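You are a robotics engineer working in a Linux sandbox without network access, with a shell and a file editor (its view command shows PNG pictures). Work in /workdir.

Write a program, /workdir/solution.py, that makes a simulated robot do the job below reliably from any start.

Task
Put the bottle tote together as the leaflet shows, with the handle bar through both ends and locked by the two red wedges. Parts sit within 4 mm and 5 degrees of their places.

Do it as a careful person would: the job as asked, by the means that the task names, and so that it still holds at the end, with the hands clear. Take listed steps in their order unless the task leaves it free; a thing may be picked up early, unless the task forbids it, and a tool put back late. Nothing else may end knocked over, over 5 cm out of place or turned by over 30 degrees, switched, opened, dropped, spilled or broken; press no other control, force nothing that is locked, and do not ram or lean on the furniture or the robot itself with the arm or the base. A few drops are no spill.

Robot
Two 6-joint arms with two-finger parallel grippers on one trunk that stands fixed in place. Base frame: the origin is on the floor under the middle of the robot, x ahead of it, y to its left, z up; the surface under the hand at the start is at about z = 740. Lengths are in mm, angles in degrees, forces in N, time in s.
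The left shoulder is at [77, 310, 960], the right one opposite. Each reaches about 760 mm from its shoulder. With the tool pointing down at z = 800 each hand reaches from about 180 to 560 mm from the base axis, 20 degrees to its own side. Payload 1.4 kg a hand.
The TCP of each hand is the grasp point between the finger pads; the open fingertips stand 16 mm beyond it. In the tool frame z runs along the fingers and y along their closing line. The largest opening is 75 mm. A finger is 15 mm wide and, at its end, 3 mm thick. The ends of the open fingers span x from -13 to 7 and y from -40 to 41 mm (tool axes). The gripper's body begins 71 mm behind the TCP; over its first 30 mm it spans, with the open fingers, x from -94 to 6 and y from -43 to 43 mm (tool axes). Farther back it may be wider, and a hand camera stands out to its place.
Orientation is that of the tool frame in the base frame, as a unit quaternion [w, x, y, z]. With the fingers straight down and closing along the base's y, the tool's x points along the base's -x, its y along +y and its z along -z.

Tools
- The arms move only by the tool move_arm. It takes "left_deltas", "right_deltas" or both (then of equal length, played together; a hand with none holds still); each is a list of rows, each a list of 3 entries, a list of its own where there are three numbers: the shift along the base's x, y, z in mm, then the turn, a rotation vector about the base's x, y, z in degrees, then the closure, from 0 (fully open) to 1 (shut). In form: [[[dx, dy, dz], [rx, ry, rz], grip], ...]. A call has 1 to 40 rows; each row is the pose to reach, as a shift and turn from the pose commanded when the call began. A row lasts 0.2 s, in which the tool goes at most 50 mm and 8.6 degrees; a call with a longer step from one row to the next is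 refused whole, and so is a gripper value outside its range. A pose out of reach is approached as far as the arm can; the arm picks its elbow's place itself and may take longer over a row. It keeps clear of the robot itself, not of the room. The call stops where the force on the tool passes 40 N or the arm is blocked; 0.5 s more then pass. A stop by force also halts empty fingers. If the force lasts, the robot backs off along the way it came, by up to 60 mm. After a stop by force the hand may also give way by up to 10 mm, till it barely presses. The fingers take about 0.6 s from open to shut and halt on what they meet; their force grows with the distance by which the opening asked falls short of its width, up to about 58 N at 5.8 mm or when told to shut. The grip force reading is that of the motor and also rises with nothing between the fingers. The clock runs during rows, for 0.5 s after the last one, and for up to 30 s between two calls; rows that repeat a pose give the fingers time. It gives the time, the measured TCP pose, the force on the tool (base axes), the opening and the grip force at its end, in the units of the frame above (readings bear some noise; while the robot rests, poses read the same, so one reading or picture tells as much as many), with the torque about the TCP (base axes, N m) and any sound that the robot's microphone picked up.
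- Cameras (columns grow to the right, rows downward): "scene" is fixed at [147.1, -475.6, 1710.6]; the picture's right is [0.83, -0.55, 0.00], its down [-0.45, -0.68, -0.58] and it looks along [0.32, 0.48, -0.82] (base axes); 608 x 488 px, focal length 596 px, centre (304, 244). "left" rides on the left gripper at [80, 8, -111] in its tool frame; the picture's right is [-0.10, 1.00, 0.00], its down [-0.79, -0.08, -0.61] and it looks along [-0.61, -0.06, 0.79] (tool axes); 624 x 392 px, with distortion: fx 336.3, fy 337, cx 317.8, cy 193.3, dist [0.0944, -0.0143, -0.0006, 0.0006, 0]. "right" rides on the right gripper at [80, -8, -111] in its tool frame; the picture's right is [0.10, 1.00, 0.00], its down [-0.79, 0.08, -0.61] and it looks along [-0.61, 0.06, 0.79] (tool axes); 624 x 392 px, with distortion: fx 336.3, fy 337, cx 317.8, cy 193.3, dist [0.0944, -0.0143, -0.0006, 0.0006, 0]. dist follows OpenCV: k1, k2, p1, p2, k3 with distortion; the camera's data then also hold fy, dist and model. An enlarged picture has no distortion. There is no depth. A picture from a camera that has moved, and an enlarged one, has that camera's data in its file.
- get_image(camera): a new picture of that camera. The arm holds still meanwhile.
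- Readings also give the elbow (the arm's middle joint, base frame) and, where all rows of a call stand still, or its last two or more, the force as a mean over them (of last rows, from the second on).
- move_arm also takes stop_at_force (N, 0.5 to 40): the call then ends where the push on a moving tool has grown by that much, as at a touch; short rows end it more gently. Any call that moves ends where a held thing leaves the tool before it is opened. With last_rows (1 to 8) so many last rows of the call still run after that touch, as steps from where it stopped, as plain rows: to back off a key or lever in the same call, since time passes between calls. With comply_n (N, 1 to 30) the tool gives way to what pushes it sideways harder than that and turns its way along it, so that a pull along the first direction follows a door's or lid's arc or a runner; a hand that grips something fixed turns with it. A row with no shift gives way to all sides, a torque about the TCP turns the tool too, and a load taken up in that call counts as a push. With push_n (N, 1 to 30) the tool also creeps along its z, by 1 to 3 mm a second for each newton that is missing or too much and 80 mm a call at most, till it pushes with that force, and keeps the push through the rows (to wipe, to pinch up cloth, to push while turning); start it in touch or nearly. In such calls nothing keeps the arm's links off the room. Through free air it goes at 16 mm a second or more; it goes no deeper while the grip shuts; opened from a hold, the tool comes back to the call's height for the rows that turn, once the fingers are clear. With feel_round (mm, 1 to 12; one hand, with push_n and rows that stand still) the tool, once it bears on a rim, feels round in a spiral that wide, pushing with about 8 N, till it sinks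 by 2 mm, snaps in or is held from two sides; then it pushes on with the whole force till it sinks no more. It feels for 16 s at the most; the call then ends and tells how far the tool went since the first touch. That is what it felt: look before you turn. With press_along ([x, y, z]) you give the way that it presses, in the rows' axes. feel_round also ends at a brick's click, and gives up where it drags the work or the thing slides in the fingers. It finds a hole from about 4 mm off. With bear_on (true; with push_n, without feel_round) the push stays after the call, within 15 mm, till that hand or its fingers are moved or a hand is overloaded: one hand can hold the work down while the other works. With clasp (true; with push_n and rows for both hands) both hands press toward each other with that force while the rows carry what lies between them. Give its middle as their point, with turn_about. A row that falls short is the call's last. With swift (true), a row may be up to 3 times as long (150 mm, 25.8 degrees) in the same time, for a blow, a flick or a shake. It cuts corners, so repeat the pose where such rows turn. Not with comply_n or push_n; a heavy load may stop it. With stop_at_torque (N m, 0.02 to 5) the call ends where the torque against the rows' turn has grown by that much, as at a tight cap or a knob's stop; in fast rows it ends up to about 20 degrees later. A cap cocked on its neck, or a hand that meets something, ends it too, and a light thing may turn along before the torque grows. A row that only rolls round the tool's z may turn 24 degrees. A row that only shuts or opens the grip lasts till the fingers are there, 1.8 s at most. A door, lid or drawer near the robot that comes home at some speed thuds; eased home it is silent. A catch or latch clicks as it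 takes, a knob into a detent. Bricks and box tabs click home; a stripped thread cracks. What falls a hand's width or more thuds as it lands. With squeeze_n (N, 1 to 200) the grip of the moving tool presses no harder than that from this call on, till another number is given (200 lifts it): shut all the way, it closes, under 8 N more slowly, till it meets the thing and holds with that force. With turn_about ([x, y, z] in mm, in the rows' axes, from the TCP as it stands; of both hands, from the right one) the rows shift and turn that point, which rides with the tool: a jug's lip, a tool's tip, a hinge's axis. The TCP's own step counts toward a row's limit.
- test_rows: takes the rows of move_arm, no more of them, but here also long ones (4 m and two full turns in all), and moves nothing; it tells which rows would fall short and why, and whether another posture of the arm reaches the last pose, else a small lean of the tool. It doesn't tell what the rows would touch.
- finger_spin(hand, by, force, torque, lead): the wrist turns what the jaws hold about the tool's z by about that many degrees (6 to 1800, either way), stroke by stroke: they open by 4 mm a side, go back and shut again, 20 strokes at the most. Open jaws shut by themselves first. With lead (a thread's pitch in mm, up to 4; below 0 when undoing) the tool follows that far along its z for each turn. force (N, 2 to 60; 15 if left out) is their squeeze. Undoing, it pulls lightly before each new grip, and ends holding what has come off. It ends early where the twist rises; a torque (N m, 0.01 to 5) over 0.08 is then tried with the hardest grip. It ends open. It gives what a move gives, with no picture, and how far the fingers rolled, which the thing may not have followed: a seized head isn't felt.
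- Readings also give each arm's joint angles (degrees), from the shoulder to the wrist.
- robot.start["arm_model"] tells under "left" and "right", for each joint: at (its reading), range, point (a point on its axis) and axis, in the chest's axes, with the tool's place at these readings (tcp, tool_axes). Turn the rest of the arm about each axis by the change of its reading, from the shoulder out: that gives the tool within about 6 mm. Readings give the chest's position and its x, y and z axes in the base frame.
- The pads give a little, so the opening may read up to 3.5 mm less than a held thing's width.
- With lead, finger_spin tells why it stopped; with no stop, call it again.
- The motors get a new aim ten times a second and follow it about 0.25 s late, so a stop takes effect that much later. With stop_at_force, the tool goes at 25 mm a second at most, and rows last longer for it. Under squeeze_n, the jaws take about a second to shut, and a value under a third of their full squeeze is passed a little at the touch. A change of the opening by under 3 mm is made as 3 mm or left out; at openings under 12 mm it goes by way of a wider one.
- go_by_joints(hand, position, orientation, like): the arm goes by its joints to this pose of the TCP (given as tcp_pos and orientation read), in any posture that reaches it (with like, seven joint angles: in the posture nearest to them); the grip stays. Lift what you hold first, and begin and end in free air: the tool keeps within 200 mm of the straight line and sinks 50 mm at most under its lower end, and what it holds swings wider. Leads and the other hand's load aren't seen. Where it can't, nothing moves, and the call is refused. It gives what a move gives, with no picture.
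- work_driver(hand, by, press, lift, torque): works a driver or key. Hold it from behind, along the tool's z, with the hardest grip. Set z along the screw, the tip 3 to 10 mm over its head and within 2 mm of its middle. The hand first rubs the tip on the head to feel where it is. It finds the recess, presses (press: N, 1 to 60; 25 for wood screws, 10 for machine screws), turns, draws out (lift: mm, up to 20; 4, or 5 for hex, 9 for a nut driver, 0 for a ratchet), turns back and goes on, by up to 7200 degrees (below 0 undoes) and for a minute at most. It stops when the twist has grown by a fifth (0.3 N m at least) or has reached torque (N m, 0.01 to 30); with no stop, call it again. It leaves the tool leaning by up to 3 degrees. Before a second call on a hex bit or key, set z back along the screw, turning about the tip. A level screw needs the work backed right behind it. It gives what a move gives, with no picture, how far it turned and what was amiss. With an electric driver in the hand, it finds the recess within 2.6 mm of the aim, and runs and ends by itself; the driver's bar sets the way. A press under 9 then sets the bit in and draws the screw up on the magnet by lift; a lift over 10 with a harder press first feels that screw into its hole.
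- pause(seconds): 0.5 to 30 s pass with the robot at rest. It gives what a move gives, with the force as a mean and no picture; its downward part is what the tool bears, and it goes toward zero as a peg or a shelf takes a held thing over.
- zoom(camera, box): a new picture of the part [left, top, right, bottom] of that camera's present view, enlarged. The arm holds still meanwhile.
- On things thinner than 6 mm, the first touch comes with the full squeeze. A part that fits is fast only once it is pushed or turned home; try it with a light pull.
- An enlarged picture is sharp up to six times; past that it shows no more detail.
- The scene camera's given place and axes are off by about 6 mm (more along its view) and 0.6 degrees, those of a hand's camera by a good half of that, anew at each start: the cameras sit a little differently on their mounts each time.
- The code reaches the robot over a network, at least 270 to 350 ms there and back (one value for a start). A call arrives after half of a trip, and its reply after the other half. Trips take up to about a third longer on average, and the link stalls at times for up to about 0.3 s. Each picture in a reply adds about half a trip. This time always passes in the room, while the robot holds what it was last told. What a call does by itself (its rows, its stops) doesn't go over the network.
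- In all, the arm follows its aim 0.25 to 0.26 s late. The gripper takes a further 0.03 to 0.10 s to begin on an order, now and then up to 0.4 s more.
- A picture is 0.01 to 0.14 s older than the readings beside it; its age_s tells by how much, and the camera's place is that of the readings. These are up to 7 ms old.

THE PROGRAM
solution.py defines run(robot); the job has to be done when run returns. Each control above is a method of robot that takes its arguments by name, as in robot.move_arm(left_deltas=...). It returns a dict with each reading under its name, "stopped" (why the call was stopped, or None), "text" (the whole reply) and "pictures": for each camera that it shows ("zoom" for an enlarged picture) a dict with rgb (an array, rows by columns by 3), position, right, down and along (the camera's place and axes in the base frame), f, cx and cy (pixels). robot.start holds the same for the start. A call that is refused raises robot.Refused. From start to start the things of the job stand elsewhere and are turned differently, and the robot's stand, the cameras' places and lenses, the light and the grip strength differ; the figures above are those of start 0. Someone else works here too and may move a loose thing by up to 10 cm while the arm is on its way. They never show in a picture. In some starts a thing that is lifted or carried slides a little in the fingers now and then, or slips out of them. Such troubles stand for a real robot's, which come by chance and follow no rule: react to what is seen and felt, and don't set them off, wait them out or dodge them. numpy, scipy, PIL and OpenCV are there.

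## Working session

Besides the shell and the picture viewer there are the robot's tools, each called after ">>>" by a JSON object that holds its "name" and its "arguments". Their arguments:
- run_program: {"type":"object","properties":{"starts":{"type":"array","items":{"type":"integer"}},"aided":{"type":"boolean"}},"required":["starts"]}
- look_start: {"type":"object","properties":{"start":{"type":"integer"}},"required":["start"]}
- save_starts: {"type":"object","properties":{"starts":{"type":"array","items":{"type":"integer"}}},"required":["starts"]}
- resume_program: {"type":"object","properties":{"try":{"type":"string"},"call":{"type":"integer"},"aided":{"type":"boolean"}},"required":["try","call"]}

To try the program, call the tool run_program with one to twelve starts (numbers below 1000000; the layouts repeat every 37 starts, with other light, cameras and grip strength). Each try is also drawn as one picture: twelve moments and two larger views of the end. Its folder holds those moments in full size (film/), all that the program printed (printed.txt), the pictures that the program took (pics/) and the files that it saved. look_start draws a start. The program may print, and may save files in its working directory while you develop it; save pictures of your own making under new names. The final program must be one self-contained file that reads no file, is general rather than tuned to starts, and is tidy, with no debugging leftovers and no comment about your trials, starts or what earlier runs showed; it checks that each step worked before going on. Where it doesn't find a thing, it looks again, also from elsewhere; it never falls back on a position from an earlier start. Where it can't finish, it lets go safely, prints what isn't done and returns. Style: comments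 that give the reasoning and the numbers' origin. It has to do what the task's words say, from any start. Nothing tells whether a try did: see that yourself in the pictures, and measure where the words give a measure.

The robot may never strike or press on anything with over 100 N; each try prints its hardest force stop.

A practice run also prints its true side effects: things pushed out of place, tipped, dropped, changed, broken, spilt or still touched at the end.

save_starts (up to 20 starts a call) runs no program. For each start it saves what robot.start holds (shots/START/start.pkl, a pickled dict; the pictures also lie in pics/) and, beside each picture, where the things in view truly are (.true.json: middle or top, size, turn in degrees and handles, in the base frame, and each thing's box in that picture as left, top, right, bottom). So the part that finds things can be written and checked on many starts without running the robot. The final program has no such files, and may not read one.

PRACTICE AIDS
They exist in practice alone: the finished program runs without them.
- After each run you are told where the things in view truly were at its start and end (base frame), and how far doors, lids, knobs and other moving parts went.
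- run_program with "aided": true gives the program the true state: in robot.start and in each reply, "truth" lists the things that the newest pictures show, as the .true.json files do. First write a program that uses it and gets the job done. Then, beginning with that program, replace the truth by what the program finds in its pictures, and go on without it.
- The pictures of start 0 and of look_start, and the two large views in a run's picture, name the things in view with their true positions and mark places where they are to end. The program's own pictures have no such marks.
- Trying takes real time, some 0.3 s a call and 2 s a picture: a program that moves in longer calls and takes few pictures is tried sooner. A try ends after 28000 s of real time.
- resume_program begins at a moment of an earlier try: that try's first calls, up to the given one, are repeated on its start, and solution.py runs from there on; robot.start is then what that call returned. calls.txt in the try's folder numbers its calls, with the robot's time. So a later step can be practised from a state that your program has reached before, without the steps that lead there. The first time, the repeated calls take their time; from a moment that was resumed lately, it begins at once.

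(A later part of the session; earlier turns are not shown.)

```bash
cd /workdir && cat src/20_vision.py src/25_search.py
```

```text
# ---------------------------------------------------------------------------
# Seeing.  The edges of the modelled bodies are projected into the pictures and
# the poses of cameras and parts are adjusted till they lie on the real edges.
# ---------------------------------------------------------------------------

# Hue of each material as (log red/green, log blue/green), which shading and shadows
# hardly change, and how far it strays.
HUES = {"cherry": (0.69, -0.51, 0.23), "walnut": (0.34, -0.26, 0.17), "pine": (0.26, -0.47, 0.17),
        "red": (1.1, -0.43, 0.3), "oak": (0.39, -0.51, 0.17), "board": (0.03, -0.06, 0.17),
        "table": (-0.2, -0.29, 0.15), "robot": (0.03, -0.07, 0.17), None: (0.15, -0.2, 0.65)}


def hue(rgb):
    # The offset keeps the grain of dark pixels from turning into colour; the square undoes the cameras'
    # flattening of bright tones.
    logs = np.log(rgb + 8.0) + 0.65 * (rgb / 255) ** 2
    return logs[..., (0, 2)] - logs[..., 1:2]


def looks_of(bodies, which):
    return np.array([HUES[body.solid.material] for body in bodies] + [HUES[None]])[which]


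class Camera(Frame):
    def __init__(self, name, T, parent=None, picture=None):
        super().__init__(T, parent)
        self.name, self.tint = name, np.zeros(2)
        self.whole = picture and View(self, picture)

    def window(self, points):
        """The box of the picture's shape that takes in the points; None if their middle is out of sight."""
        view = self.whole
        pixels, depth = view.project(points)
        if depth.min() < 20 or not view.shows(pixels.mean(0), 10):
            return None
        low, high = np.clip(view.raw(pixels).min(0), 0, view.size), np.clip(view.raw(pixels).max(0), 0, view.size)
        half = view.size / 2 * np.clip(((high - low) / view.size).max(), 1 / 6, 1)  # sharp up to six times
        middle = np.clip((low + high) / 2, half, view.size - half)
        return [int(edge) for edge in np.r_[middle - half, middle + half]]


class View:
    """One picture of a camera.  Pixels are those of an ideal pinhole; the lens is undone on reading."""

    def __init__(self, camera, picture, screens=()):
        self.picture = picture
        self.screens = list(screens)  # the robot's own bodies, which may be in the way
        self.camera, self.f, self.fy = camera, picture["f"], picture.get("fy", picture["f"])
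        self.middle = np.array([picture["cx"], picture["cy"]])
        self.lens = picture.get("dist")
        self.rgb = cv2.GaussianBlur(picture["rgb"].astype(np.float32), (0, 0), 0.7)
        self.size = np.array(self.rgb.shape[1::-1])

    def frozen(self):
        """A copy that stays true when the robot moves on."""
        view = copy.copy(self)
        view.camera = Camera(self.camera.name, self.camera.T)
        view.camera.tint = self.camera.tint
        view.screens = [Body(body.name, body.solid, body.T) for body in self.screens]
        return view

    def project(self, points):
        seen = apply(inv(self.camera.T), points)
        return self.middle + self.f * seen[..., :2] / np.maximum(seen[..., 2:], 1e-6), seen[..., 2]

    def rays(self, pixels):
        """Directions of the pixels, scaled to a depth of one."""
        flat = (np.reshape(pixels, (-1, 2)) - self.middle) / self.f
        return np.c_[flat, np.ones(len(flat))] @ self.camera.T[:3, :3].T

    def raw(self, pixels):
        """Where the pixels lie in the picture as taken (OpenCV's lens model)."""
        if self.lens is None:
            return pixels
        x, y = np.moveaxis(np.clip((pixels - self.middle) / self.f, -1.3, 1.3), -1, 0)
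        k1, k2, p1, p2, k3 = self.lens[:5]
        r2 = x * x + y * y
        swell = 1 + r2 * (k1 + r2 * (k2 + r2 * k3))
        return self.middle + np.stack([self.f * (x * swell + 2 * p1 * x * y + p2 * (r2 + 2 * x * x)),
                                       self.fy * (y * swell + 2 * p2 * x * y + p1 * (r2 + 2 * y * y))], -1)

    def shows(self, pixels, border=4):
        raw = self.raw(pixels)
        return ((raw > border) & (raw < self.size - border)).all(-1)

    def colours(self, pixels):
        grid = (self.raw(pixels).reshape(len(pixels), -1, 2) - 0.5).astype(np.float32)
        return cv2.remap(self.rgb, grid, None, cv2.INTER_LINEAR,
                         borderMode=cv2.BORDER_REPLICATE).reshape(*pixels.shape[:-1], 3)


class Marks:
    """Short stretches of the bodies' edges that a view should show, and the edges found near them."""

    LENGTH = 22  # px: long enough to average out grain, short enough to stand a few degrees of turn
    KEPT = 6     # candidate edges per stretch

    def __init__(self, view, bodies, wanted):
        self.view, self.bodies = view, bodies + view.screens
        bodies = self.bodies
        ends, owner = [np.zeros((0, 2, 3))], [np.zeros(0, int)]
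        for index, body in enumerate(bodies):
            if body in wanted and len(body.solid.edges):
                ends.append(self._cut(apply(body.T, body.solid.edges)))
                owner.append(np.full(len(ends[-1]), index))
        ends, owner = np.concatenate(ends), np.concatenate(owner)
        pixels, depth = view.project(ends)
        span = pixels[:, 1] - pixels[:, 0]
        across = unit(span[:, ::-1] * (-1, 1))
        # Rays on both sides of a stretch, near both of its ends, tell whether it shows and between what.
        probes = (pixels.mean(1)[:, None, None] + np.array([-0.35, 0.35])[:, None, None] * span[:, None, None]
                  + np.array([-1.2, 1.2])[:, None] * across[:, None, None])
        reach, which, normal = cast(view.camera.T[:3, 3], view.rays(probes), bodies)
        reach, which, normal = reach.reshape(-1, 2, 2), which.reshape(-1, 2, 2), normal.reshape(-1, 2, 2, 3)
        own_depth = depth @ np.array([[0.85, 0.15], [0.15, 0.85]])
        slack = (1 + 5 * own_depth / view.f)[..., None]
        gap = reach - own_depth[..., None]
        shown = ((gap > -slack).all((1, 2)) & ((gap < slack) & (which == owner[:, None, None])).any(2).all(1)
                 & (which[:, 0] == which[:, 1]).all(1))
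        # Between like faces of one material there is next to nothing to see.
        looks = looks_of(bodies, which[:, 0])
        alike = (looks[:, 0] == looks[:, 1]).all(1)
        shown &= ~(alike & ((normal[:, 0, 0] * normal[:, 0, 1]).sum(1) > 0.9))
        self.owner, self.point, self.looks = owner[shown], ends.mean(1)[shown], looks[shown]
        self.pixel, self.span, self.across = pixels.mean(1)[shown], span[shown], across[shown]
        self.depth, self.alike = depth.mean(1)[shown], alike[shown]

    def _cut(self, edges):
        pixels, depth = self.view.project(edges)
        length = np.linalg.norm(edges[:, 1] - edges[:, 0], axis=1)
        apparent = np.where(depth.min(1) > 30, np.linalg.norm(pixels[:, 1] - pixels[:, 0], axis=1), 1e4)
        count = np.clip(np.round(apparent / self.LENGTH), 1, np.maximum(length // 3, 1)).astype(int)
        edge = np.repeat(np.arange(len(edges)), count)
        start = np.arange(len(edge)) - np.repeat(np.cumsum(count) - count, count)
        share = (start[:, None] + np.array([0.06, 0.94])) / count[edge, None]
        ends = edges[edge, :1] + share[..., None] * (edges[edge, 1:] - edges[edge, :1])
        pixels, depth = self.view.project(ends)
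        return ends[self.view.shows(pixels).all(1) & (depth > 30).all(1)
                    & (np.linalg.norm(pixels[:, 1] - pixels[:, 0], axis=1) > 4)]

    def slopes(self, frames):
        """How far each stretch moves across itself (px) per mm and degree of each frame's step."""
        view = self.view
        flat = (self.pixel - view.middle) / view.f
        push = (np.c_[self.across, -(self.across * flat).sum(1)] @ view.camera.T[:3, :3].T
                * (view.f / self.depth)[:, None])
        columns = []
        for frame in frames:
            carried = np.array([body.rides_on(frame) for body in self.bodies], float)[self.owner]
            sign = (carried - view.camera.rides_on(frame))[:, None]
            columns += [sign * push, sign * np.radians(np.cross(self.point - frame.centre, push))]
        self.scale = np.linalg.norm(push, axis=1)
        return np.hstack(columns)

    def search(self, radius):
        """Find the colour steps within radius px of each stretch, and rate them by contrast and hue."""
        offsets = np.arange(-radius - 4, radius + 5.0)
        pixels = (self.pixel[:, None, None] + offsets[:, None, None] * self.across[:, None, None]
                  + np.linspace(-0.45, 0.45, 9)[:, None] * self.span[:, None, None])
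        profile = self.view.colours(pixels).mean(2)
        step = np.linalg.norm(profile[:, 2:] - profile[:, :-2], axis=2)
        before, here, after = step[:, 2:-4], step[:, 3:-3], step[:, 4:-2]
        sides = np.stack([profile[:, :-8] + profile[:, 1:-7] + profile[:, 2:-6],
                          profile[:, 6:-2] + profile[:, 7:-1] + profile[:, 8:]], 2) / 3
        contrast = here / (profile[:, 4:-4].mean(2) + 25)
        hues = hue(sides) - self.view.camera.tint
        astray = (np.linalg.norm(hues - self.looks[:, None, :, :2], axis=3) / self.looks[:, None, :, 2]) ** 2
        merit = contrast ** 2 / (contrast ** 2 + 0.12 ** 2) / (1 + astray ** 2 / 2).prod(2)
        merit *= (here > before) & (here >= after) & self.view.shows(pixels[:, 4:-4, 4], 3)
        place = offsets[4:-4] + np.clip((before - after) / (2 * (before - 2 * here + after) - 1e-9), -0.5, 0.5)
        best = np.argsort(-merit, axis=1)[:, :self.KEPT]
        self.sides = np.take_along_axis(sides, best[..., None, None], 1)
        return np.take_along_axis(place, best, 1), np.take_along_axis(merit, best, 1)


def agree(slopes, places, merits, spread, noise, tries):
    """The step of the frames on which most stretches agree, by trial of many guided guesses.

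    A guess takes a few stretches one after another, draws for each one of the edges that are still
    possible, and narrows its own uncertainty by it (a Kalman update)."""
    count = len(spread)
    mean, cover = np.zeros((tries, count)), np.tile(spread, (tries, 1, 1))
    chance = merits.max(1) ** 2 / (merits.sum(1) + 0.3) + 1e-6
    each = np.arange(tries)
    for _ in range(2 * count + 4):
        # Of a handful of stretches, the one that is still least foreseeable tells the most.
        offer = RANDOM.choice(len(slopes), (tries, 3), p=chance / chance.sum())
        doubt = ((slopes[offer] @ cover) * slopes[offer]).sum(2) / noise[offer] ** 2
        pick = offer[each, doubt.argmax(1)]
        row = slopes[pick]
        gain = (cover @ row[..., None])[..., 0]
        variance = (gain * row).sum(1) + noise[pick] ** 2
        miss = places[pick] - (row * mean).sum(1)[:, None]
        odds = np.c_[merits[pick] * np.exp(-miss ** 2 / (2 * variance[:, None])), np.full(tries, 0.04)]
        drawn = (odds.cumsum(1) < RANDOM.random((tries, 1)) * odds.sum(1, keepdims=True)).sum(1)
        taken = (drawn < miss.shape[1]) / variance
        mean += gain * (taken * miss[each, np.minimum(drawn, miss.shape[1] - 1)])[:, None]
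        cover -= gain[:, :, None] * gain[:, None] * taken[:, None, None]
    mean[0] = 0

    def score(steps):
        miss = (places - (steps @ slopes.T)[..., None]) / noise[:, None]
        fit = (merits * np.maximum(1 - miss ** 2 / 4, 0)).max(2)
        return np.log1p(fit / 0.25).sum(1) - (steps @ inv(spread) * steps).sum(1)

    leaders = mean[np.argsort(-score(mean))[:8]]
    leaders = np.array([settle(slopes, places, merits, spread, noise, s, np.zeros(count))[0] for s in leaders])
    return leaders[score(leaders).argmax()]


def settle(slopes, places, merits, spread, noise, step, expected):
    """Robust least squares on the nearest good edge of each stretch, starting from step."""
    stiffness = inv(spread)
    each = np.arange(len(slopes))
    for _ in range(6):
        miss = (places - (slopes @ step)[:, None]) / noise[:, None]
        trust = merits / (merits + 0.15) * np.maximum(1 - miss ** 2 / 9, 0) ** 2
        best = trust.argmax(1)
        # Neighbouring stretches err together, so each counts as a third of a measurement.
        weighted = slopes.T * trust[each, best] / (3 * noise ** 2)
        cover = inv(weighted @ slopes + stiffness)
        step = cover @ (weighted @ places[each, best] + stiffness @ expected)
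    return step, cover, trust[each, best], best


def doubt(mm, degrees):
    """Covariance of a pose that is good to so many mm and degrees (one number or one per axis)."""
    return np.diag(np.r_[np.broadcast_to(mm, 3), np.broadcast_to(degrees, 3)].astype(float) ** 2)


def doubt_about(T, cover, pivot):
    """A covariance that is given in the axes of T and about its origin, for steps about pivot instead."""
    R = T[:3, :3]
    carry = np.block([[R, np.radians(np.cross(R.T, pivot - T[:3, 3])).T], [np.zeros((3, 3)), R]])
    return carry @ cover @ carry.T


def placement(picture):
    """The camera's pose in the robot's frame, as the picture's data give it."""
    axes = np.array([picture["right"], picture["down"], picture["along"]]).T
    return pose(picture["position"], Rotation.from_matrix(axes).as_matrix())


class Fit:
    """Adjusts the free frames ({frame: covariance}) till the wanted bodies' edges match the views."""

    def __init__(self, views, bodies, free, wanted=None, search=True, expected=None):
        self.frames = list(free)
        self.spread = block_diag(*free.values())
        self.views, self.bodies, self.wanted = views, bodies, bodies if wanted is None else wanted
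        self.start = [(expected or {}).get(frame, frame.local) for frame in self.frames]
        self.cover, self.marks, self.trust = self.spread, [], []
        for coarse in ([True] if search else []) + [False, False]:
            self._improve(coarse)

    def _improve(self, coarse):
        self.marks = [m for m in (Marks(view, self.bodies, self.wanted) for view in self.views) if len(m.owner)]
        if not self.marks:
            return
        slopes, places, merits, noise = [], [], [], []
        for marks in self.marks:
            slopes.append(marks.slopes(self.frames))
            wander = np.sqrt(((slopes[-1] @ self.spread) * slopes[-1]).sum(1))
            radius = int(np.clip(2.5 * np.percentile(wander, 80), 5, 110)) if coarse else 5
            place, merit = marks.search(radius)
            places.append(place)
            merits.append(merit)
            # Edges are found to half a pixel; the parts' eased corners blur them by a fifth of a mm.
            noise.append(np.hypot(1 + radius / 100 if coarse else 0.5, 0.2 * marks.scale))
        slopes, places, merits, noise = (np.concatenate(a) for a in (slopes, places, merits, noise))
        step, expected = np.zeros(len(self.spread)), []
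        for frame, start in zip(self.frames, self.start):
            expected.append(step_between(frame.T, frame.T @ inv(frame.local) @ start, frame.centre))
        if coarse:
            step = agree(slopes, places, merits, self.spread, noise, 300)
        else:
            step, self.cover, trust, best = settle(slopes, places, merits, self.spread, noise, step,
                                                   np.concatenate(expected))
            cuts = np.cumsum([len(m.owner) for m in self.marks])[:-1]
            self.trust, self.best = np.split(trust, cuts), np.split(best, cuts)
        after = [inv(f.T @ inv(f.local)) @ moved(f.T, s, f.centre) for f, s in zip(self.frames, step.reshape(-1, 6))]
        for frame, local in zip(self.frames, after):
            frame.local = local

    def sought(self, bodies=None):
        """How many stretches of these bodies the views should show."""
        return sum(bodies is None or marks.bodies[i] in bodies for marks in self.marks for i in marks.owner)

    def support(self, bodies=None, camera=None):
        """How many stretches of these bodies were found where they belong, and their share of all."""
        found = [t[[bodies is None or m.bodies[i] in bodies for i in m.owner]] > 0.3
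                 for m, t in zip(self.marks, self.trust) if camera in (None, m.view.camera)]
        found = np.concatenate(found + [np.zeros(0, bool)])
        return int(found.sum()), found.sum() / max(len(found), 1)

    def learn_tints(self):
        """Each camera has a colour cast of its own; the faces beside the edges that were found give it."""
        for marks, trust, best in zip(self.marks, self.trust, self.best):
            sides = marks.sides[np.arange(len(best)), best]
            known = (trust > 0.3)[:, None] & (marks.looks[..., 2] < 0.25) & (sides.mean(2) > 50)
            if known.sum() > 60:
                camera = marks.view.camera
                camera.tint = (camera.tint + np.median((hue(sides) - marks.looks[..., :2])[known], axis=0)) / 2

    def doubt_of(self, frame):
        at = 6 * self.frames.index(frame)
        return self.cover[at:at + 6, at:at + 6]


# ---------------------------------------------------------------------------
# Searching by colour, for what may be too far from its expected place for the
# edges to lock on: the board at the start, and parts that lie about.
# ---------------------------------------------------------------------------

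UPRIGHTS = Rotation.create_group("O").as_matrix()  # the 24 ways of putting a box down


def hue_misfit(view, colours, looks):
    return (np.linalg.norm(hue(colours) - view.camera.tint - looks[..., :2], axis=-1) / looks[..., 2]) ** 2


def likely_stands(view, bodies, height):
    """Poses of the robot in the world at which the view's colours match the bodies as seen from above.

    The view's camera is still in the robot's frame; height is that of the board."""
    above = np.array([0, 0, 3000.0])
    rays = box(np.arange(-160, 250, 22), np.arange(-470, 480, 22), (0,)) - above
    reach, which, _ = cast(above, rays, bodies)
    points = above + reach[:, None] * rays
    looks = looks_of(bodies, which)
    places = box(np.arange(300, 700, 10), np.arange(-250, 260, 10), (height,))
    found = []
    for yaw in range(-24, 25, 3):
        pixels, _ = view.project(apply(pose(turn=Z * yaw), points) + places[:, None])
        score = (np.exp(-hue_misfit(view, view.colours(pixels), looks)) * view.shows(pixels)).sum(1)
        found.append((score.max(), yaw, places[score.argmax()]))
    return [inv(pose(place, Z * yaw)) for _, yaw, place in sorted(found, reverse=True)[:3]]


def colour_share(body, views, bodies):
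    """Of the places where the views should show the body, the share that looks more like it than what is behind."""
    matches = [np.zeros(0, bool)]
    for view in views:
        others = [other for other in bodies + view.screens if other is not body]
        pixels, depth = view.project(apply(body.T, body.solid.filling[:150]))
        pixels = pixels[view.shows(pixels) & (depth > 30)]
        if len(pixels):
            eye, rays = view.camera.T[:3, 3], view.rays(pixels)
            reach, which, _ = cast(eye, rays, others)
            colours, looks = view.colours(pixels), looks_of(others, which)
            behind = np.where(looks[:, 2] < 0.5, hue_misfit(view, colours, looks), 9)
            match = hue_misfit(view, colours, np.array(HUES[body.solid.material])) < np.minimum(behind + 0.3, 2)
            matches.append(match[cast(eye, rays, [body])[0] < reach])
    matches = np.concatenate(matches)
    return matches.sum() / max(len(matches), 1)


class Stains:
    """Where a view shows a material that the known bodies don't account for."""

    GRID = 3  # px

    def __init__(self, view, bodies, material):
        self.view, bodies = view, bodies + view.screens
        self.pixels = np.stack(np.meshgrid(*(np.arange(0, n, self.GRID) + 1.5 for n in view.size)), -1)
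        depth, which, _ = cast(view.camera.T[:3, 3], view.rays(self.pixels), bodies)
        self.depth = depth.reshape(self.pixels.shape[:2])
        looks = looks_of(bodies, which.reshape(self.depth.shape))
        colours = view.colours(self.pixels)
        sought = hue_misfit(view, colours, np.array(HUES[material]))
        # From 1 for the sought colour where another was expected, to -1 for any other colour.
        self.worth = np.clip(np.minimum(hue_misfit(view, colours, looks), 2.5) + 0.15 - 1.5 * sought, -1, 1)
        self.worth *= view.shows(self.pixels) & np.isfinite(self.depth) & (looks[..., 2] < 0.5)

    def at(self, points):
        pixels, depth = self.view.project(points)
        column, row = np.moveaxis(np.clip(pixels / self.GRID, 0, np.subtract(self.depth.shape[::-1], 1)).astype(int), -1, 0)
        return self.worth[row, column] * (depth > 30) * (depth < self.depth[row, column] + 6)

    def draw(self, count):
        """Points that could be what stains the view, at up to 100 mm before the known surfaces."""
        chance = cv2.erode(np.maximum(self.worth, 0), np.ones((2, 2))).ravel() ** 2 + 1e-9
        drawn = RANDOM.choice(len(chance), count, p=chance / chance.sum())
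        depth = np.minimum(self.depth.ravel()[drawn], 3000) - 100 * RANDOM.random(count) ** 2
        return self.view.camera.T[:3, 3] + depth[:, None] * self.view.rays(self.pixels.reshape(-1, 2)[drawn])


def likely_poses(solid, views, bodies):
    """Poses at which the solid fills the stains of all the views, by breeding from the best of many guesses."""
    stains = [Stains(view, bodies, solid.material) for view in views]
    inside = solid.filling[:120] - solid.centre
    surfaces = [body for body in bodies if body.solid in (TABLE, BOARD, FLOOR)]

    def ranked(turns, centres):
        points = inside @ turns.transpose(0, 2, 1) + centres[:, None]
        sunk = sum(body.solid.distance(apply(inv(body.T), points[:, :30])) < -2 for body in surfaces)
        score = sum(stain.at(points).mean(1) for stain in stains) - len(stains) * (sunk + (points[:, :30, 2] < -40)).mean(1)
        order = np.argsort(-score)
        return turns[order], centres[order], score[order]

    centres = np.vstack([stain.draw(6000 // len(stains)) for stain in stains])
    count = len(centres)
    turns = (Rotation.from_rotvec(Z * RANDOM.uniform(0, 7, (count, 1))).as_matrix() @ UPRIGHTS[RANDOM.integers(24, size=count)])
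    centres -= (turns @ inside[RANDOM.integers(len(inside), size=count), :, None])[..., 0]
    turns, centres, score = ranked(turns, centres)
    for kept in (400, 300, 200, 150, 100, 80, 60, 60, 60, 60, 60, 60):
        parents = RANDOM.integers(kept, size=2000)
        vigour = 10 ** RANDOM.uniform(-1.2, 0, (2000, 1))
        # A part looks much the same when it is turned over, so a share of the offspring is.
        flips = UPRIGHTS[RANDOM.integers(24, size=2000)]
        flips[RANDOM.random(2000) > 0.3] = np.eye(3)
        nudges = Rotation.from_rotvec(vigour * RANDOM.normal(size=(2000, 3)) * (10, 10, 20), degrees=True).as_matrix()
        turns, centres, score = ranked(
            np.concatenate([turns[:kept], nudges @ turns[parents] @ flips]),
            np.concatenate([centres[:kept], centres[parents] + vigour * RANDOM.normal(size=(2000, 3)) * (18, 18, 8)]))
    best = pose(centres[0], turns[0])
    # Colour tells little about how a slim part is rolled, or which way up it is.
    rolled = [best @ pose(turn=roll * X) @ pose(-solid.centre) for roll in (0, 180, 30, 210, -30, 150, 90, 270, 60, 240, -60, 120)]
    return rolled if score[0] > 0.1 else []
```

```bash
cd /workdir && cat src/30_kin.py src/40_arm.py src/45_jobs.py
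```

```text
# ---------------------------------------------------------------------------
# The arm: a turning base, three parallel pitch joints, a wrist yaw and a roll.
# Link lengths and ranges are those of robot.start["arm_model"]; the angles are
# counted so that one set of formulas serves both arms.
# ---------------------------------------------------------------------------

UPPER_ARM, FOREARM, WRIST_LINK = np.array([0, 0, 264.0]), np.array([245.0, 0, 60]), np.array([74.0, 0, 0])
TOOL_ON_WRIST = pose((166.3, 0, -44), (0, 90, 0))
# The elbow's limit is set 14 degrees short of the straight arm, which leaves 4 mm of reach for corrections.
LIMITS = np.array([(-148, 148), (-88, 118), (-62, 85), (-88, 88), (-88, 88), (-118, 118)], float)
JOINT_AXES = np.array([Z, Y, Y, Y, Z, X])
LINKS = np.array([(0, 0, 0), (20, 0, 0), UPPER_ARM, FOREARM, WRIST_LINK, (0, 0, 0)])


def chain(base, angles):
    """Poses of the six joints and of the tool."""
    turns = Rotation.from_rotvec(JOINT_AXES * np.reshape(angles, (6, 1)), degrees=True).as_matrix()
    poses = [pose(base)]
    for link, turn in zip(LINKS, turns):
        poses.append(poses[-1] @ pose(link, turn))
    return poses[1:] + [poses[-1] @ TOOL_ON_WRIST]


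def angles_for(base, T):
    """Elbow-up joint angles for tool poses (any leading shape); NaN where the arm is too short."""
    wrist = T @ inv(TOOL_ON_WRIST)
    x, y, z = np.moveaxis(wrist[..., :3, 3] - base, -1, 0)
    swing = np.arctan2(y, x)
    c, s = np.cos(swing)[..., None], np.sin(swing)[..., None]
    out, side = c * wrist[..., 0, :3] + s * wrist[..., 1, :3], c * wrist[..., 1, :3] - s * wrist[..., 0, :3]
    pitch = np.arctan2(-wrist[..., 2, 0], out[..., 0])
    pitch = np.where(pitch < -np.pi / 2, pitch + 2 * np.pi, pitch)
    r, h = np.hypot(x, y) - LINKS[1, 0] - WRIST_LINK[0] * np.cos(pitch), z + WRIST_LINK[0] * np.sin(pitch)
    a, b = UPPER_ARM[2], np.linalg.norm(FOREARM)
    with np.errstate(invalid="ignore"):
        bend = np.arccos((r * r + h * h - a * a - b * b) / (2 * a * b))
    shoulder = np.arctan2(r, h) - np.arctan2(b * np.sin(bend), a + b * np.cos(bend))
    elbow = bend - np.arctan2(FOREARM[0], FOREARM[2])
    return np.degrees(np.stack([swing, shoulder, elbow, pitch - shoulder - elbow,
                                np.arcsin(np.clip(side[..., 0], -1, 1)), np.arctan2(-side[..., 2], side[..., 1])], -1))


def leeway(angles):
    """Degrees to the nearest joint limit; very negative out of reach."""
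    return np.nan_to_num(np.minimum(angles - LIMITS[:, 0], LIMITS[:, 1] - angles), nan=-99).min(-1)


def finger(side):
    """A finger with its inner face at y = 0, from its sections (z, back edge, thickness)."""
    sections = [box((back, 6.5), (0, side * thick), (z,))
                for z, back, thick in ((16, -4.5, 3), (-12, -28, 6.5), (-46, -63, 19), (-53, -94, 22), (-62, -94, 22))]
    return Solid([np.vstack(pair) for pair in zip(sections, sections[1:])], "robot", outlined=False)


# The robot's shape, measured in enlarged pictures: the fingers closely, the rest a little too large.
FINGERS = [finger(1), finger(-1)]
PALM = Solid([box((-95, 8), (-43, 43), (-86, -62)), box((-95, -15), (-29, 29), (-112, -86)),
              box((-73, -15), (-29, 29), (-192, -112)), box((-15, 72), (-12, 12), (-128, -114)),
              box((70, 105), (-22, 22), (-137, -101))], "robot", outlined=False)
LIMBS = [Solid([piece], "robot", outlined=False) for piece in (
    box((-35, 35), (-42, 42), (130, 300)),
    np.vstack([box((-38, 38), (-45, 45), (-35, 92)), box((210, 278), (-40, 40), (28, 92))]),
    np.vstack([box((-32, 32), (-40, 40), (-32, 32)), box((42, 106), (-32, 32), (-32, 82))]))]
TRUNK = Solid([box((-90, 155), (-445, 445), (600, 900)), box((-95, -20), (-35, 35), (900, 1380)),
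               box((-95, 90), (-70, 70), (1380, 1700))]
              + both(box((15, 115), (255, 345), (900, 1000)), flip=(1, -1, 1)), "robot", outlined=False)
SHOULDERS = {"left": np.array([60, 300, 960.0]), "right": np.array([60, -300, 960.0])}
WIDE_OPEN = 75.0


def hand_at(T, opening):
    return [(solid, shifted(T, side * T[:3, 1] * opening / 2)) for solid, side in zip(FINGERS, (1, -1))] + [(PALM, T)]


class Trouble(Exception):
    """A step didn't go as planned; the caller takes stock and tries again."""


class Arm(Frame):
    """One arm.  As a frame it is the true pose of the tool in the world.

    The readings are up to 6 degrees off.  Most of that is explained by constant errors, which a Kalman
    filter learns from the pictures of the hand's camera; the rest holds only near the last picture."""

    OFFSETS, SHOULDER, MOUNT, REST = slice(0, 6), slice(6, 9), slice(9, 15), slice(15, 21)
    SPREAD = np.r_[0.8, 0.6, 1, 3, 1.5, 3, 12, 6, 6, [3.5] * 3, [0.4] * 3, [1.6] * 3, [0.4] * 3]
    LEVERS = np.array([8, 8, 6, 4, 3.5, 3])  # about how many mm the hand and its load move per degree of a joint
    # Measured between aims and readings: a joint gives by so many degrees per N m of a load, and its friction
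    # leaves it so many degrees behind.
    GIVE = np.array([0.8, 0.8, 0.9, 5.5, 5.5, 5.5])
    FRICTION = np.array([0.12, 0.34, 0.36, 0.36, 0.25, 0.25])

    def __init__(self, robot, side, stand):
        super().__init__(pivot=(0, 0, -100))
        self.robot, self.side, self.stand = robot, side, stand
        self.errors, self.cover = np.zeros(21), np.diag(self.SPREAD ** 2)
        self.load, self.reading = None, None
        self.drag = np.zeros(6)  # from -1 to 1: the way that each joint last moved
        self.lag = np.zeros(6)   # by how much the joints fall short beyond what give and friction explain
        self._read(robot.start)
        self.aim, self.wanted, self.asked = self.reading, self.angles, self.opening
        picture = robot.start["pictures"][side]
        self.mount = inv(self.reading) @ placement(picture)
        self.camera = Camera(side, self.mount, self, picture)
        self.bodies = [Body(side, solid, parent=self) for solid in FINGERS + [PALM] + LIMBS]
        self.refresh()
        self.sighted = False  # whether its camera has been placed by a picture since the last long move

    def _read(self, reply):
        w, x, y, z = reply[self.side + "_orientation"]
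        self.reading = pose(reply[self.side + "_tcp_pos"], Rotation.from_quat([x, y, z, w]).as_matrix())
        self.opening = reply[self.side + "_opening"]
        # The joint readings are given to a tenth of a degree only; the pose gives the angles more finely.
        self.angles = angles_for(SHOULDERS[self.side], self.reading)
        if np.isnan(self.angles).any():
            swing, shoulder, _, elbow, pitch, yaw, roll = reply[self.side + "_joint angles"]
            self.angles = np.array([-swing, shoulder, elbow - 90, pitch, yaw - 90, -roll])

    def refresh(self):
        self.T = self.links(self.angles)[-1]
        self.camera.local = moved(self.mount, self.errors[self.MOUNT])
        for body, (_, T) in zip(self.bodies, self.shape(self.angles, self.opening)):
            body.T = T

    def links(self, angles, errors=None):
        """True poses of the joints and the tool for angles as read."""
        errors = self.errors if errors is None else errors
        poses = [self.stand @ T for T in chain(SHOULDERS[self.side] + errors[self.SHOULDER], angles + errors[self.OFFSETS])]
        return poses[:-1] + [poses[-1] @ pose(*errors[self.REST].reshape(2, 3))]

    def angles_for(self, T):
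        """The angles that would be read with the tool truly at T."""
        T = inv(self.stand) @ T @ inv(pose(*self.errors[self.REST].reshape(2, 3)))
        return angles_for(SHOULDERS[self.side] + self.errors[self.SHOULDER], T) - self.errors[self.OFFSETS]

    def shape(self, angles, opening):
        poses = self.links(angles)
        return hand_at(poses[-1], opening) + list(zip(LIMBS, poses[1:4]))

    def _view_slopes(self):
        """How the camera moves, as a step of this frame, per unit of each error."""
        now, *nudged = [self.links(self.angles, errors)[-1] @ moved(self.mount, errors[self.MOUNT])
                        for errors in self.errors + 0.01 * np.eye(22, 21, -1)]
        return np.array([step_between(now, T, self.centre) for T in nudged]).T / 0.01

    def doubt(self):
        """The covariance of the camera's pose as the filter expects it, as a step of this frame."""
        slopes = self._view_slopes()
        return slopes @ self.cover @ slopes.T

    def learn(self, cover):
        """Take in that a fit has put the camera where it is now, with this covariance."""
        seen, load = self.camera.T, self.load and self.load.T
        self.refresh()
        slopes = self._view_slopes()
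        prior = slopes @ self.cover @ slopes.T
        gain = self.cover @ slopes.T @ inv(prior)
        self.cover = self.cover - gain @ (prior - cover) @ gain.T
        for _ in range(3):
            self.errors = self.errors + gain @ step_between(self.camera.T, seen, self.centre)
            self.refresh()
        if self.load:
            self.load.T = load
        self._forget(6)
        self.sighted = True

    def distrust(self, factor):
        """The pictures put the hand much farther off than the filter expects."""
        self.cover[self.REST, self.REST] += np.diag(factor * self.SPREAD[self.REST]) ** 2

    def _forget(self, travel):
        """What the model misses is alike over about 200 mm of travel."""
        keep = np.ones(21)
        keep[self.REST] = np.exp(-travel / 200)
        self.cover = self.cover * np.outer(keep, keep) + np.diag((1 - keep ** 2) * self.SPREAD ** 2)
        return keep

    def move(self, angles=(), opening=None, rest=0, **options):
        """Run through the joint angles, one to a row, with the lag allowed for; then stay for rest rows."""
        self.asked = self.asked if opening is None else opening
        if np.isnan(angles).any():
            raise Trouble(f"the {self.side} arm can't reach there")
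        aims = [self.aim]
        for last, row in zip([self.angles, *angles], angles):
            self.drag += (np.sign(row - last) - self.drag) * (1 - np.exp(-np.abs(row - last) / 0.25))
            self.wanted = row
            aim = chain(SHOULDERS[self.side], row + self.sag(row) + self.FRICTION * self.drag + self.lag)[-1]
            step = step_between(aims[-1], aim)
            # A row may go 50 mm and 8.6 degrees.
            aims += between(aims[-1], aim, 1 + int(max(np.linalg.norm(step[:3]) / 45, np.linalg.norm(step[3:]) / 8)))
        aims = aims[1:] + [aims[-1]] * rest
        for batch in np.array_split(aims, 1 + (len(aims) - 1) // 40):
            steps = [step_between(self.aim, aim).round(3).tolist() for aim in batch]
            rows = [[step[:3], step[3:], float(np.clip(1 - self.asked / WIDE_OPEN, 0, 1))] for step in steps]
            reply = self.robot.move_arm(**{self.side + "_deltas": rows}, **options)
            before, self.aim = self.angles, batch[-1]
            self._read(reply)
            travel = np.linalg.norm((self.angles - before) * self.LEVERS)
            self.errors = self.errors * self._forget(travel)
            self.sighted &= travel < 1
            self.refresh()
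            if reply["stopped"] or "out of reach" in reply["text"]:
                # The command now stands about where the arm does.
                self.aim, self.lag = self.reading, np.zeros(6)
            if self.load and self.opening < THINNEST:
                self.load.lost = True
                self.let_go()
                raise Trouble("the part slipped out of the fingers")
            if reply["stopped"] or "out of reach" in reply["text"]:
                raise Trouble(f"the {self.side} arm was stopped: {reply['stopped'] or 'out of reach'}")

    def slide(self, poses, pace=6, **options):
        """Take the tool on straight lines through true poses, at pace mm a row."""
        path = [self.T]
        for T in poses:
            step = step_between(path[-1], T)
            path += between(path[-1], T, 1 + int(np.linalg.norm(step * (1, 1, 1, 2, 2, 2)) / pace))
        self.move(self.angles_for(np.array(path[1:])), **options)

    def sag(self, angles):
        """How far the joints give under the load."""
        if not self.load:
            return 0
        poses = chain(np.zeros(3), angles)
        middle = apply(poses[-1] @ self.load.local, self.load.solid.filling.mean(0))
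        levers = [np.cross(middle - T[:3, 3], Z) @ T[:3, :3] @ axis for T, axis in zip(poses, JOINT_AXES)]
        return self.GIVE * levers * self.load.solid.weight / 1000

    def allow_for_lag(self, share=0.25):
        """After a move through free air: the next one will fall short in much the same way."""
        self.lag = np.clip(self.lag + share * (self.wanted - self.angles), -0.8, 0.8)

    @contextmanager
    def imagined_at(self, angles):
        real, self.angles = self.angles, angles
        self.refresh()
        yield
        self.angles = real
        self.refresh()

    def hold(self, part):
        self.load = part
        part.ride_on(self)

    def let_go(self):
        if self.load.parent is self:
            self.load.ride_on(None)
        self.load = None


# ---------------------------------------------------------------------------
# The leaflet: where each part goes and by which way it gets there.
# ---------------------------------------------------------------------------

def misplacement(part, T):
    """How far each of the part's corners is from where it would be at T."""
    return apply(part.T, part.solid.corners) - apply(T, part.solid.corners)


class Way:
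    """A part's last stretch to its seat, by the distance that is left.

    gates: distances at which a joint begins.  swerve: (distance, step) pairs that take the part aside on the
    way.  stop: the distance at which it is let go."""

    def __init__(self, seat, start, gates, heading=-Z, swerve=((0, np.zeros(6)),), pivot=(0, 0, 0), stop=0, cost=0):
        self.seat, self.start, self.gates, self.heading = seat, start, gates, heading
        self.swerve, self.pivot, self.stop, self.cost = swerve, apply(seat, pivot), stop, cost
        self.bottoms = heading[2] < 0  # only the bar, which goes in sideways, meets no stop

    def at(self, left):
        knots, steps = zip(*self.swerve)
        step = np.array([np.interp(left, knots, column) for column in np.transpose(steps)])
        return shifted(moved(self.seat, step, self.pivot), -self.heading * left)

    def holds(self, part):
        """Whether the part is in its joints on this way, or just before them."""
        return any(np.abs(misplacement(part, self.at(left))).max() < 25 + part.solid.size[2] / 12
                   for left in np.arange(0, self.gates[0] - 5, 10))

    def stations(self, start, end, spacing):
        """Distances from start to end, both included, that miss no bend of the way."""
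        even = np.linspace(start, end, 2 + int(abs(start - end) / spacing))
        knots = [knot for knot, _ in self.swerve if min(start, end) < knot < max(start, end)]
        return sorted([*even, *knots], reverse=bool(start > end))


class Job:
    """One part of the leaflet.  joints: (the mate's solid, a point of the joint, the axes in which it binds)."""

    def __init__(self, name, solid, seat, ways, joints):
        self.name, self.solid, self.joints = name, solid, joints
        # Every part is the same when turned half round about its upright.
        self.seats = [seat, seat @ pose(turn=180 * Z)]
        self.ways = [way for seat in self.seats for way in ways(seat)]
        self.part = None


def tilt(lean, yaw=0):
    """The step that leans a part towards the robot and turns it about the upright."""
    return np.r_[0, 0, 0, turn_of(pose(turn=-lean * Y) @ pose(turn=yaw * Z))]


def end_job(side):
    # The tenon is 8 mm deep.
    return Job("end", END, pose((0, 94 * side, 10)), lambda seat: [Way(seat, 32, [8])],
               [(FLOOR, (x, 94 * side, 18), (X, Y)) for x in (-55, 55)])


def long_divider_job():
    # Between the ends it has 1 mm to spare, so it comes in askew and is squared just above its groove.  The hand
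    # stands upright between the ends; where the arm is too short for that, the divider leans towards the robot
    # by as much as the play allows at the depth where it is let go.
    def way(seat, lean, yaw, **terms):
        askew = tilt(1.5 * lean + 4, yaw)
        return Way(seat, 84, [8], **terms, swerve=[(8, tilt(lean)), (14, tilt(lean + 1)), (22, askew), (34, askew),
                                                   (84, askew - np.r_[100 * X, 0, 0, 0])])

    def ways(seat):
        return [way(seat, lean, yaw, stop=stop, cost=cost) for yaw in (-40, 40)
                for lean, stop, cost in ((0, 0, 0), (3, 0, 0.5), (6, 1, 2.5), (9, 3, 6), (12, 4, 11))]

    return Job("long divider", LONG, pose((0, 0, 10), ALONG_Y), ways,
               [joint for y in (-88, 88) for joint in ((FLOOR, (0, y, 18), (X,)), (END, (0, y, 50), (Y,)))])


def short_divider_job():
    # Its notch meets the long divider's top edge first, and the long divider's notch 34 mm further down.
    return Job("short divider", SHORT, pose((0, 0, 18)), lambda seat: [Way(seat, 88, [68, 34])],
               [(LONG, (0, 0, 75), (X, Y))])


def rail_job(side):
    # Its notches meet the ends 40 mm above the seat, the ends' notches 20 mm above it.  Where the arm is too
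    # short to hold it upright it may lean as much as the 1.5 mm of play allow at the depth where it is let go.
    def ways(seat):
        return [Way(seat, 60, [40, 20], swerve=[(0, tilt(lean))], pivot=(0, 0, 30), stop=stop, cost=cost)
                for lean, stop, cost in ((0, 0, 0), (2.5, 0, 1), (5, 9, 3), (8, 12, 6))]

    return Job("rail", RAIL, pose((68 * side, 0, 58), ALONG_Y), ways,
               [(END, (68 * side, y, 92), (X, Y)) for y in (-94, 94)])


def bar_job():
    # Its nose meets the first window 228 mm before the seat and the second 40 mm before it.  It is carried
    # 0.7 mm above the sills: higher up it would lift the ends.
    return Job("handle bar", BAR, pose((0, 0, 160), ALONG_Y),
               lambda seat: [Way(seat, 245, [226, 38], side * Y, [(0, tilt(lean) + np.r_[0.7 * Z, 0, 0, 0])],
                                 pivot=(0, 0, 11), cost=lean) for side in (1, -1) for lean in (0, 2)],
               [(END, (0, y, 171), (X, Y)) for y in (-94, 94)])


def wedge_job(side):
    # It keeps 4 mm off the end till its tongue is below the end's top.
    return Job("wedge", WEDGE, pose((0, 106.75 * side, 152)),
               lambda seat: [Way(seat, 62, [30], swerve=[(36, np.zeros(6)), (42, np.r_[4 * side * Y, 0, 0, 0])])],
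               [(BAR, (0, 106.75 * side, 182), (X, Y))])


def leaflet():
    """The steps in the leaflet's order; of a pair, the one that is harder to get at comes first."""
    return [end_job(-1), end_job(1), long_divider_job(), short_divider_job(), rail_job(1), rail_job(-1),
            bar_job(), wedge_job(-1), wedge_job(1)]
```

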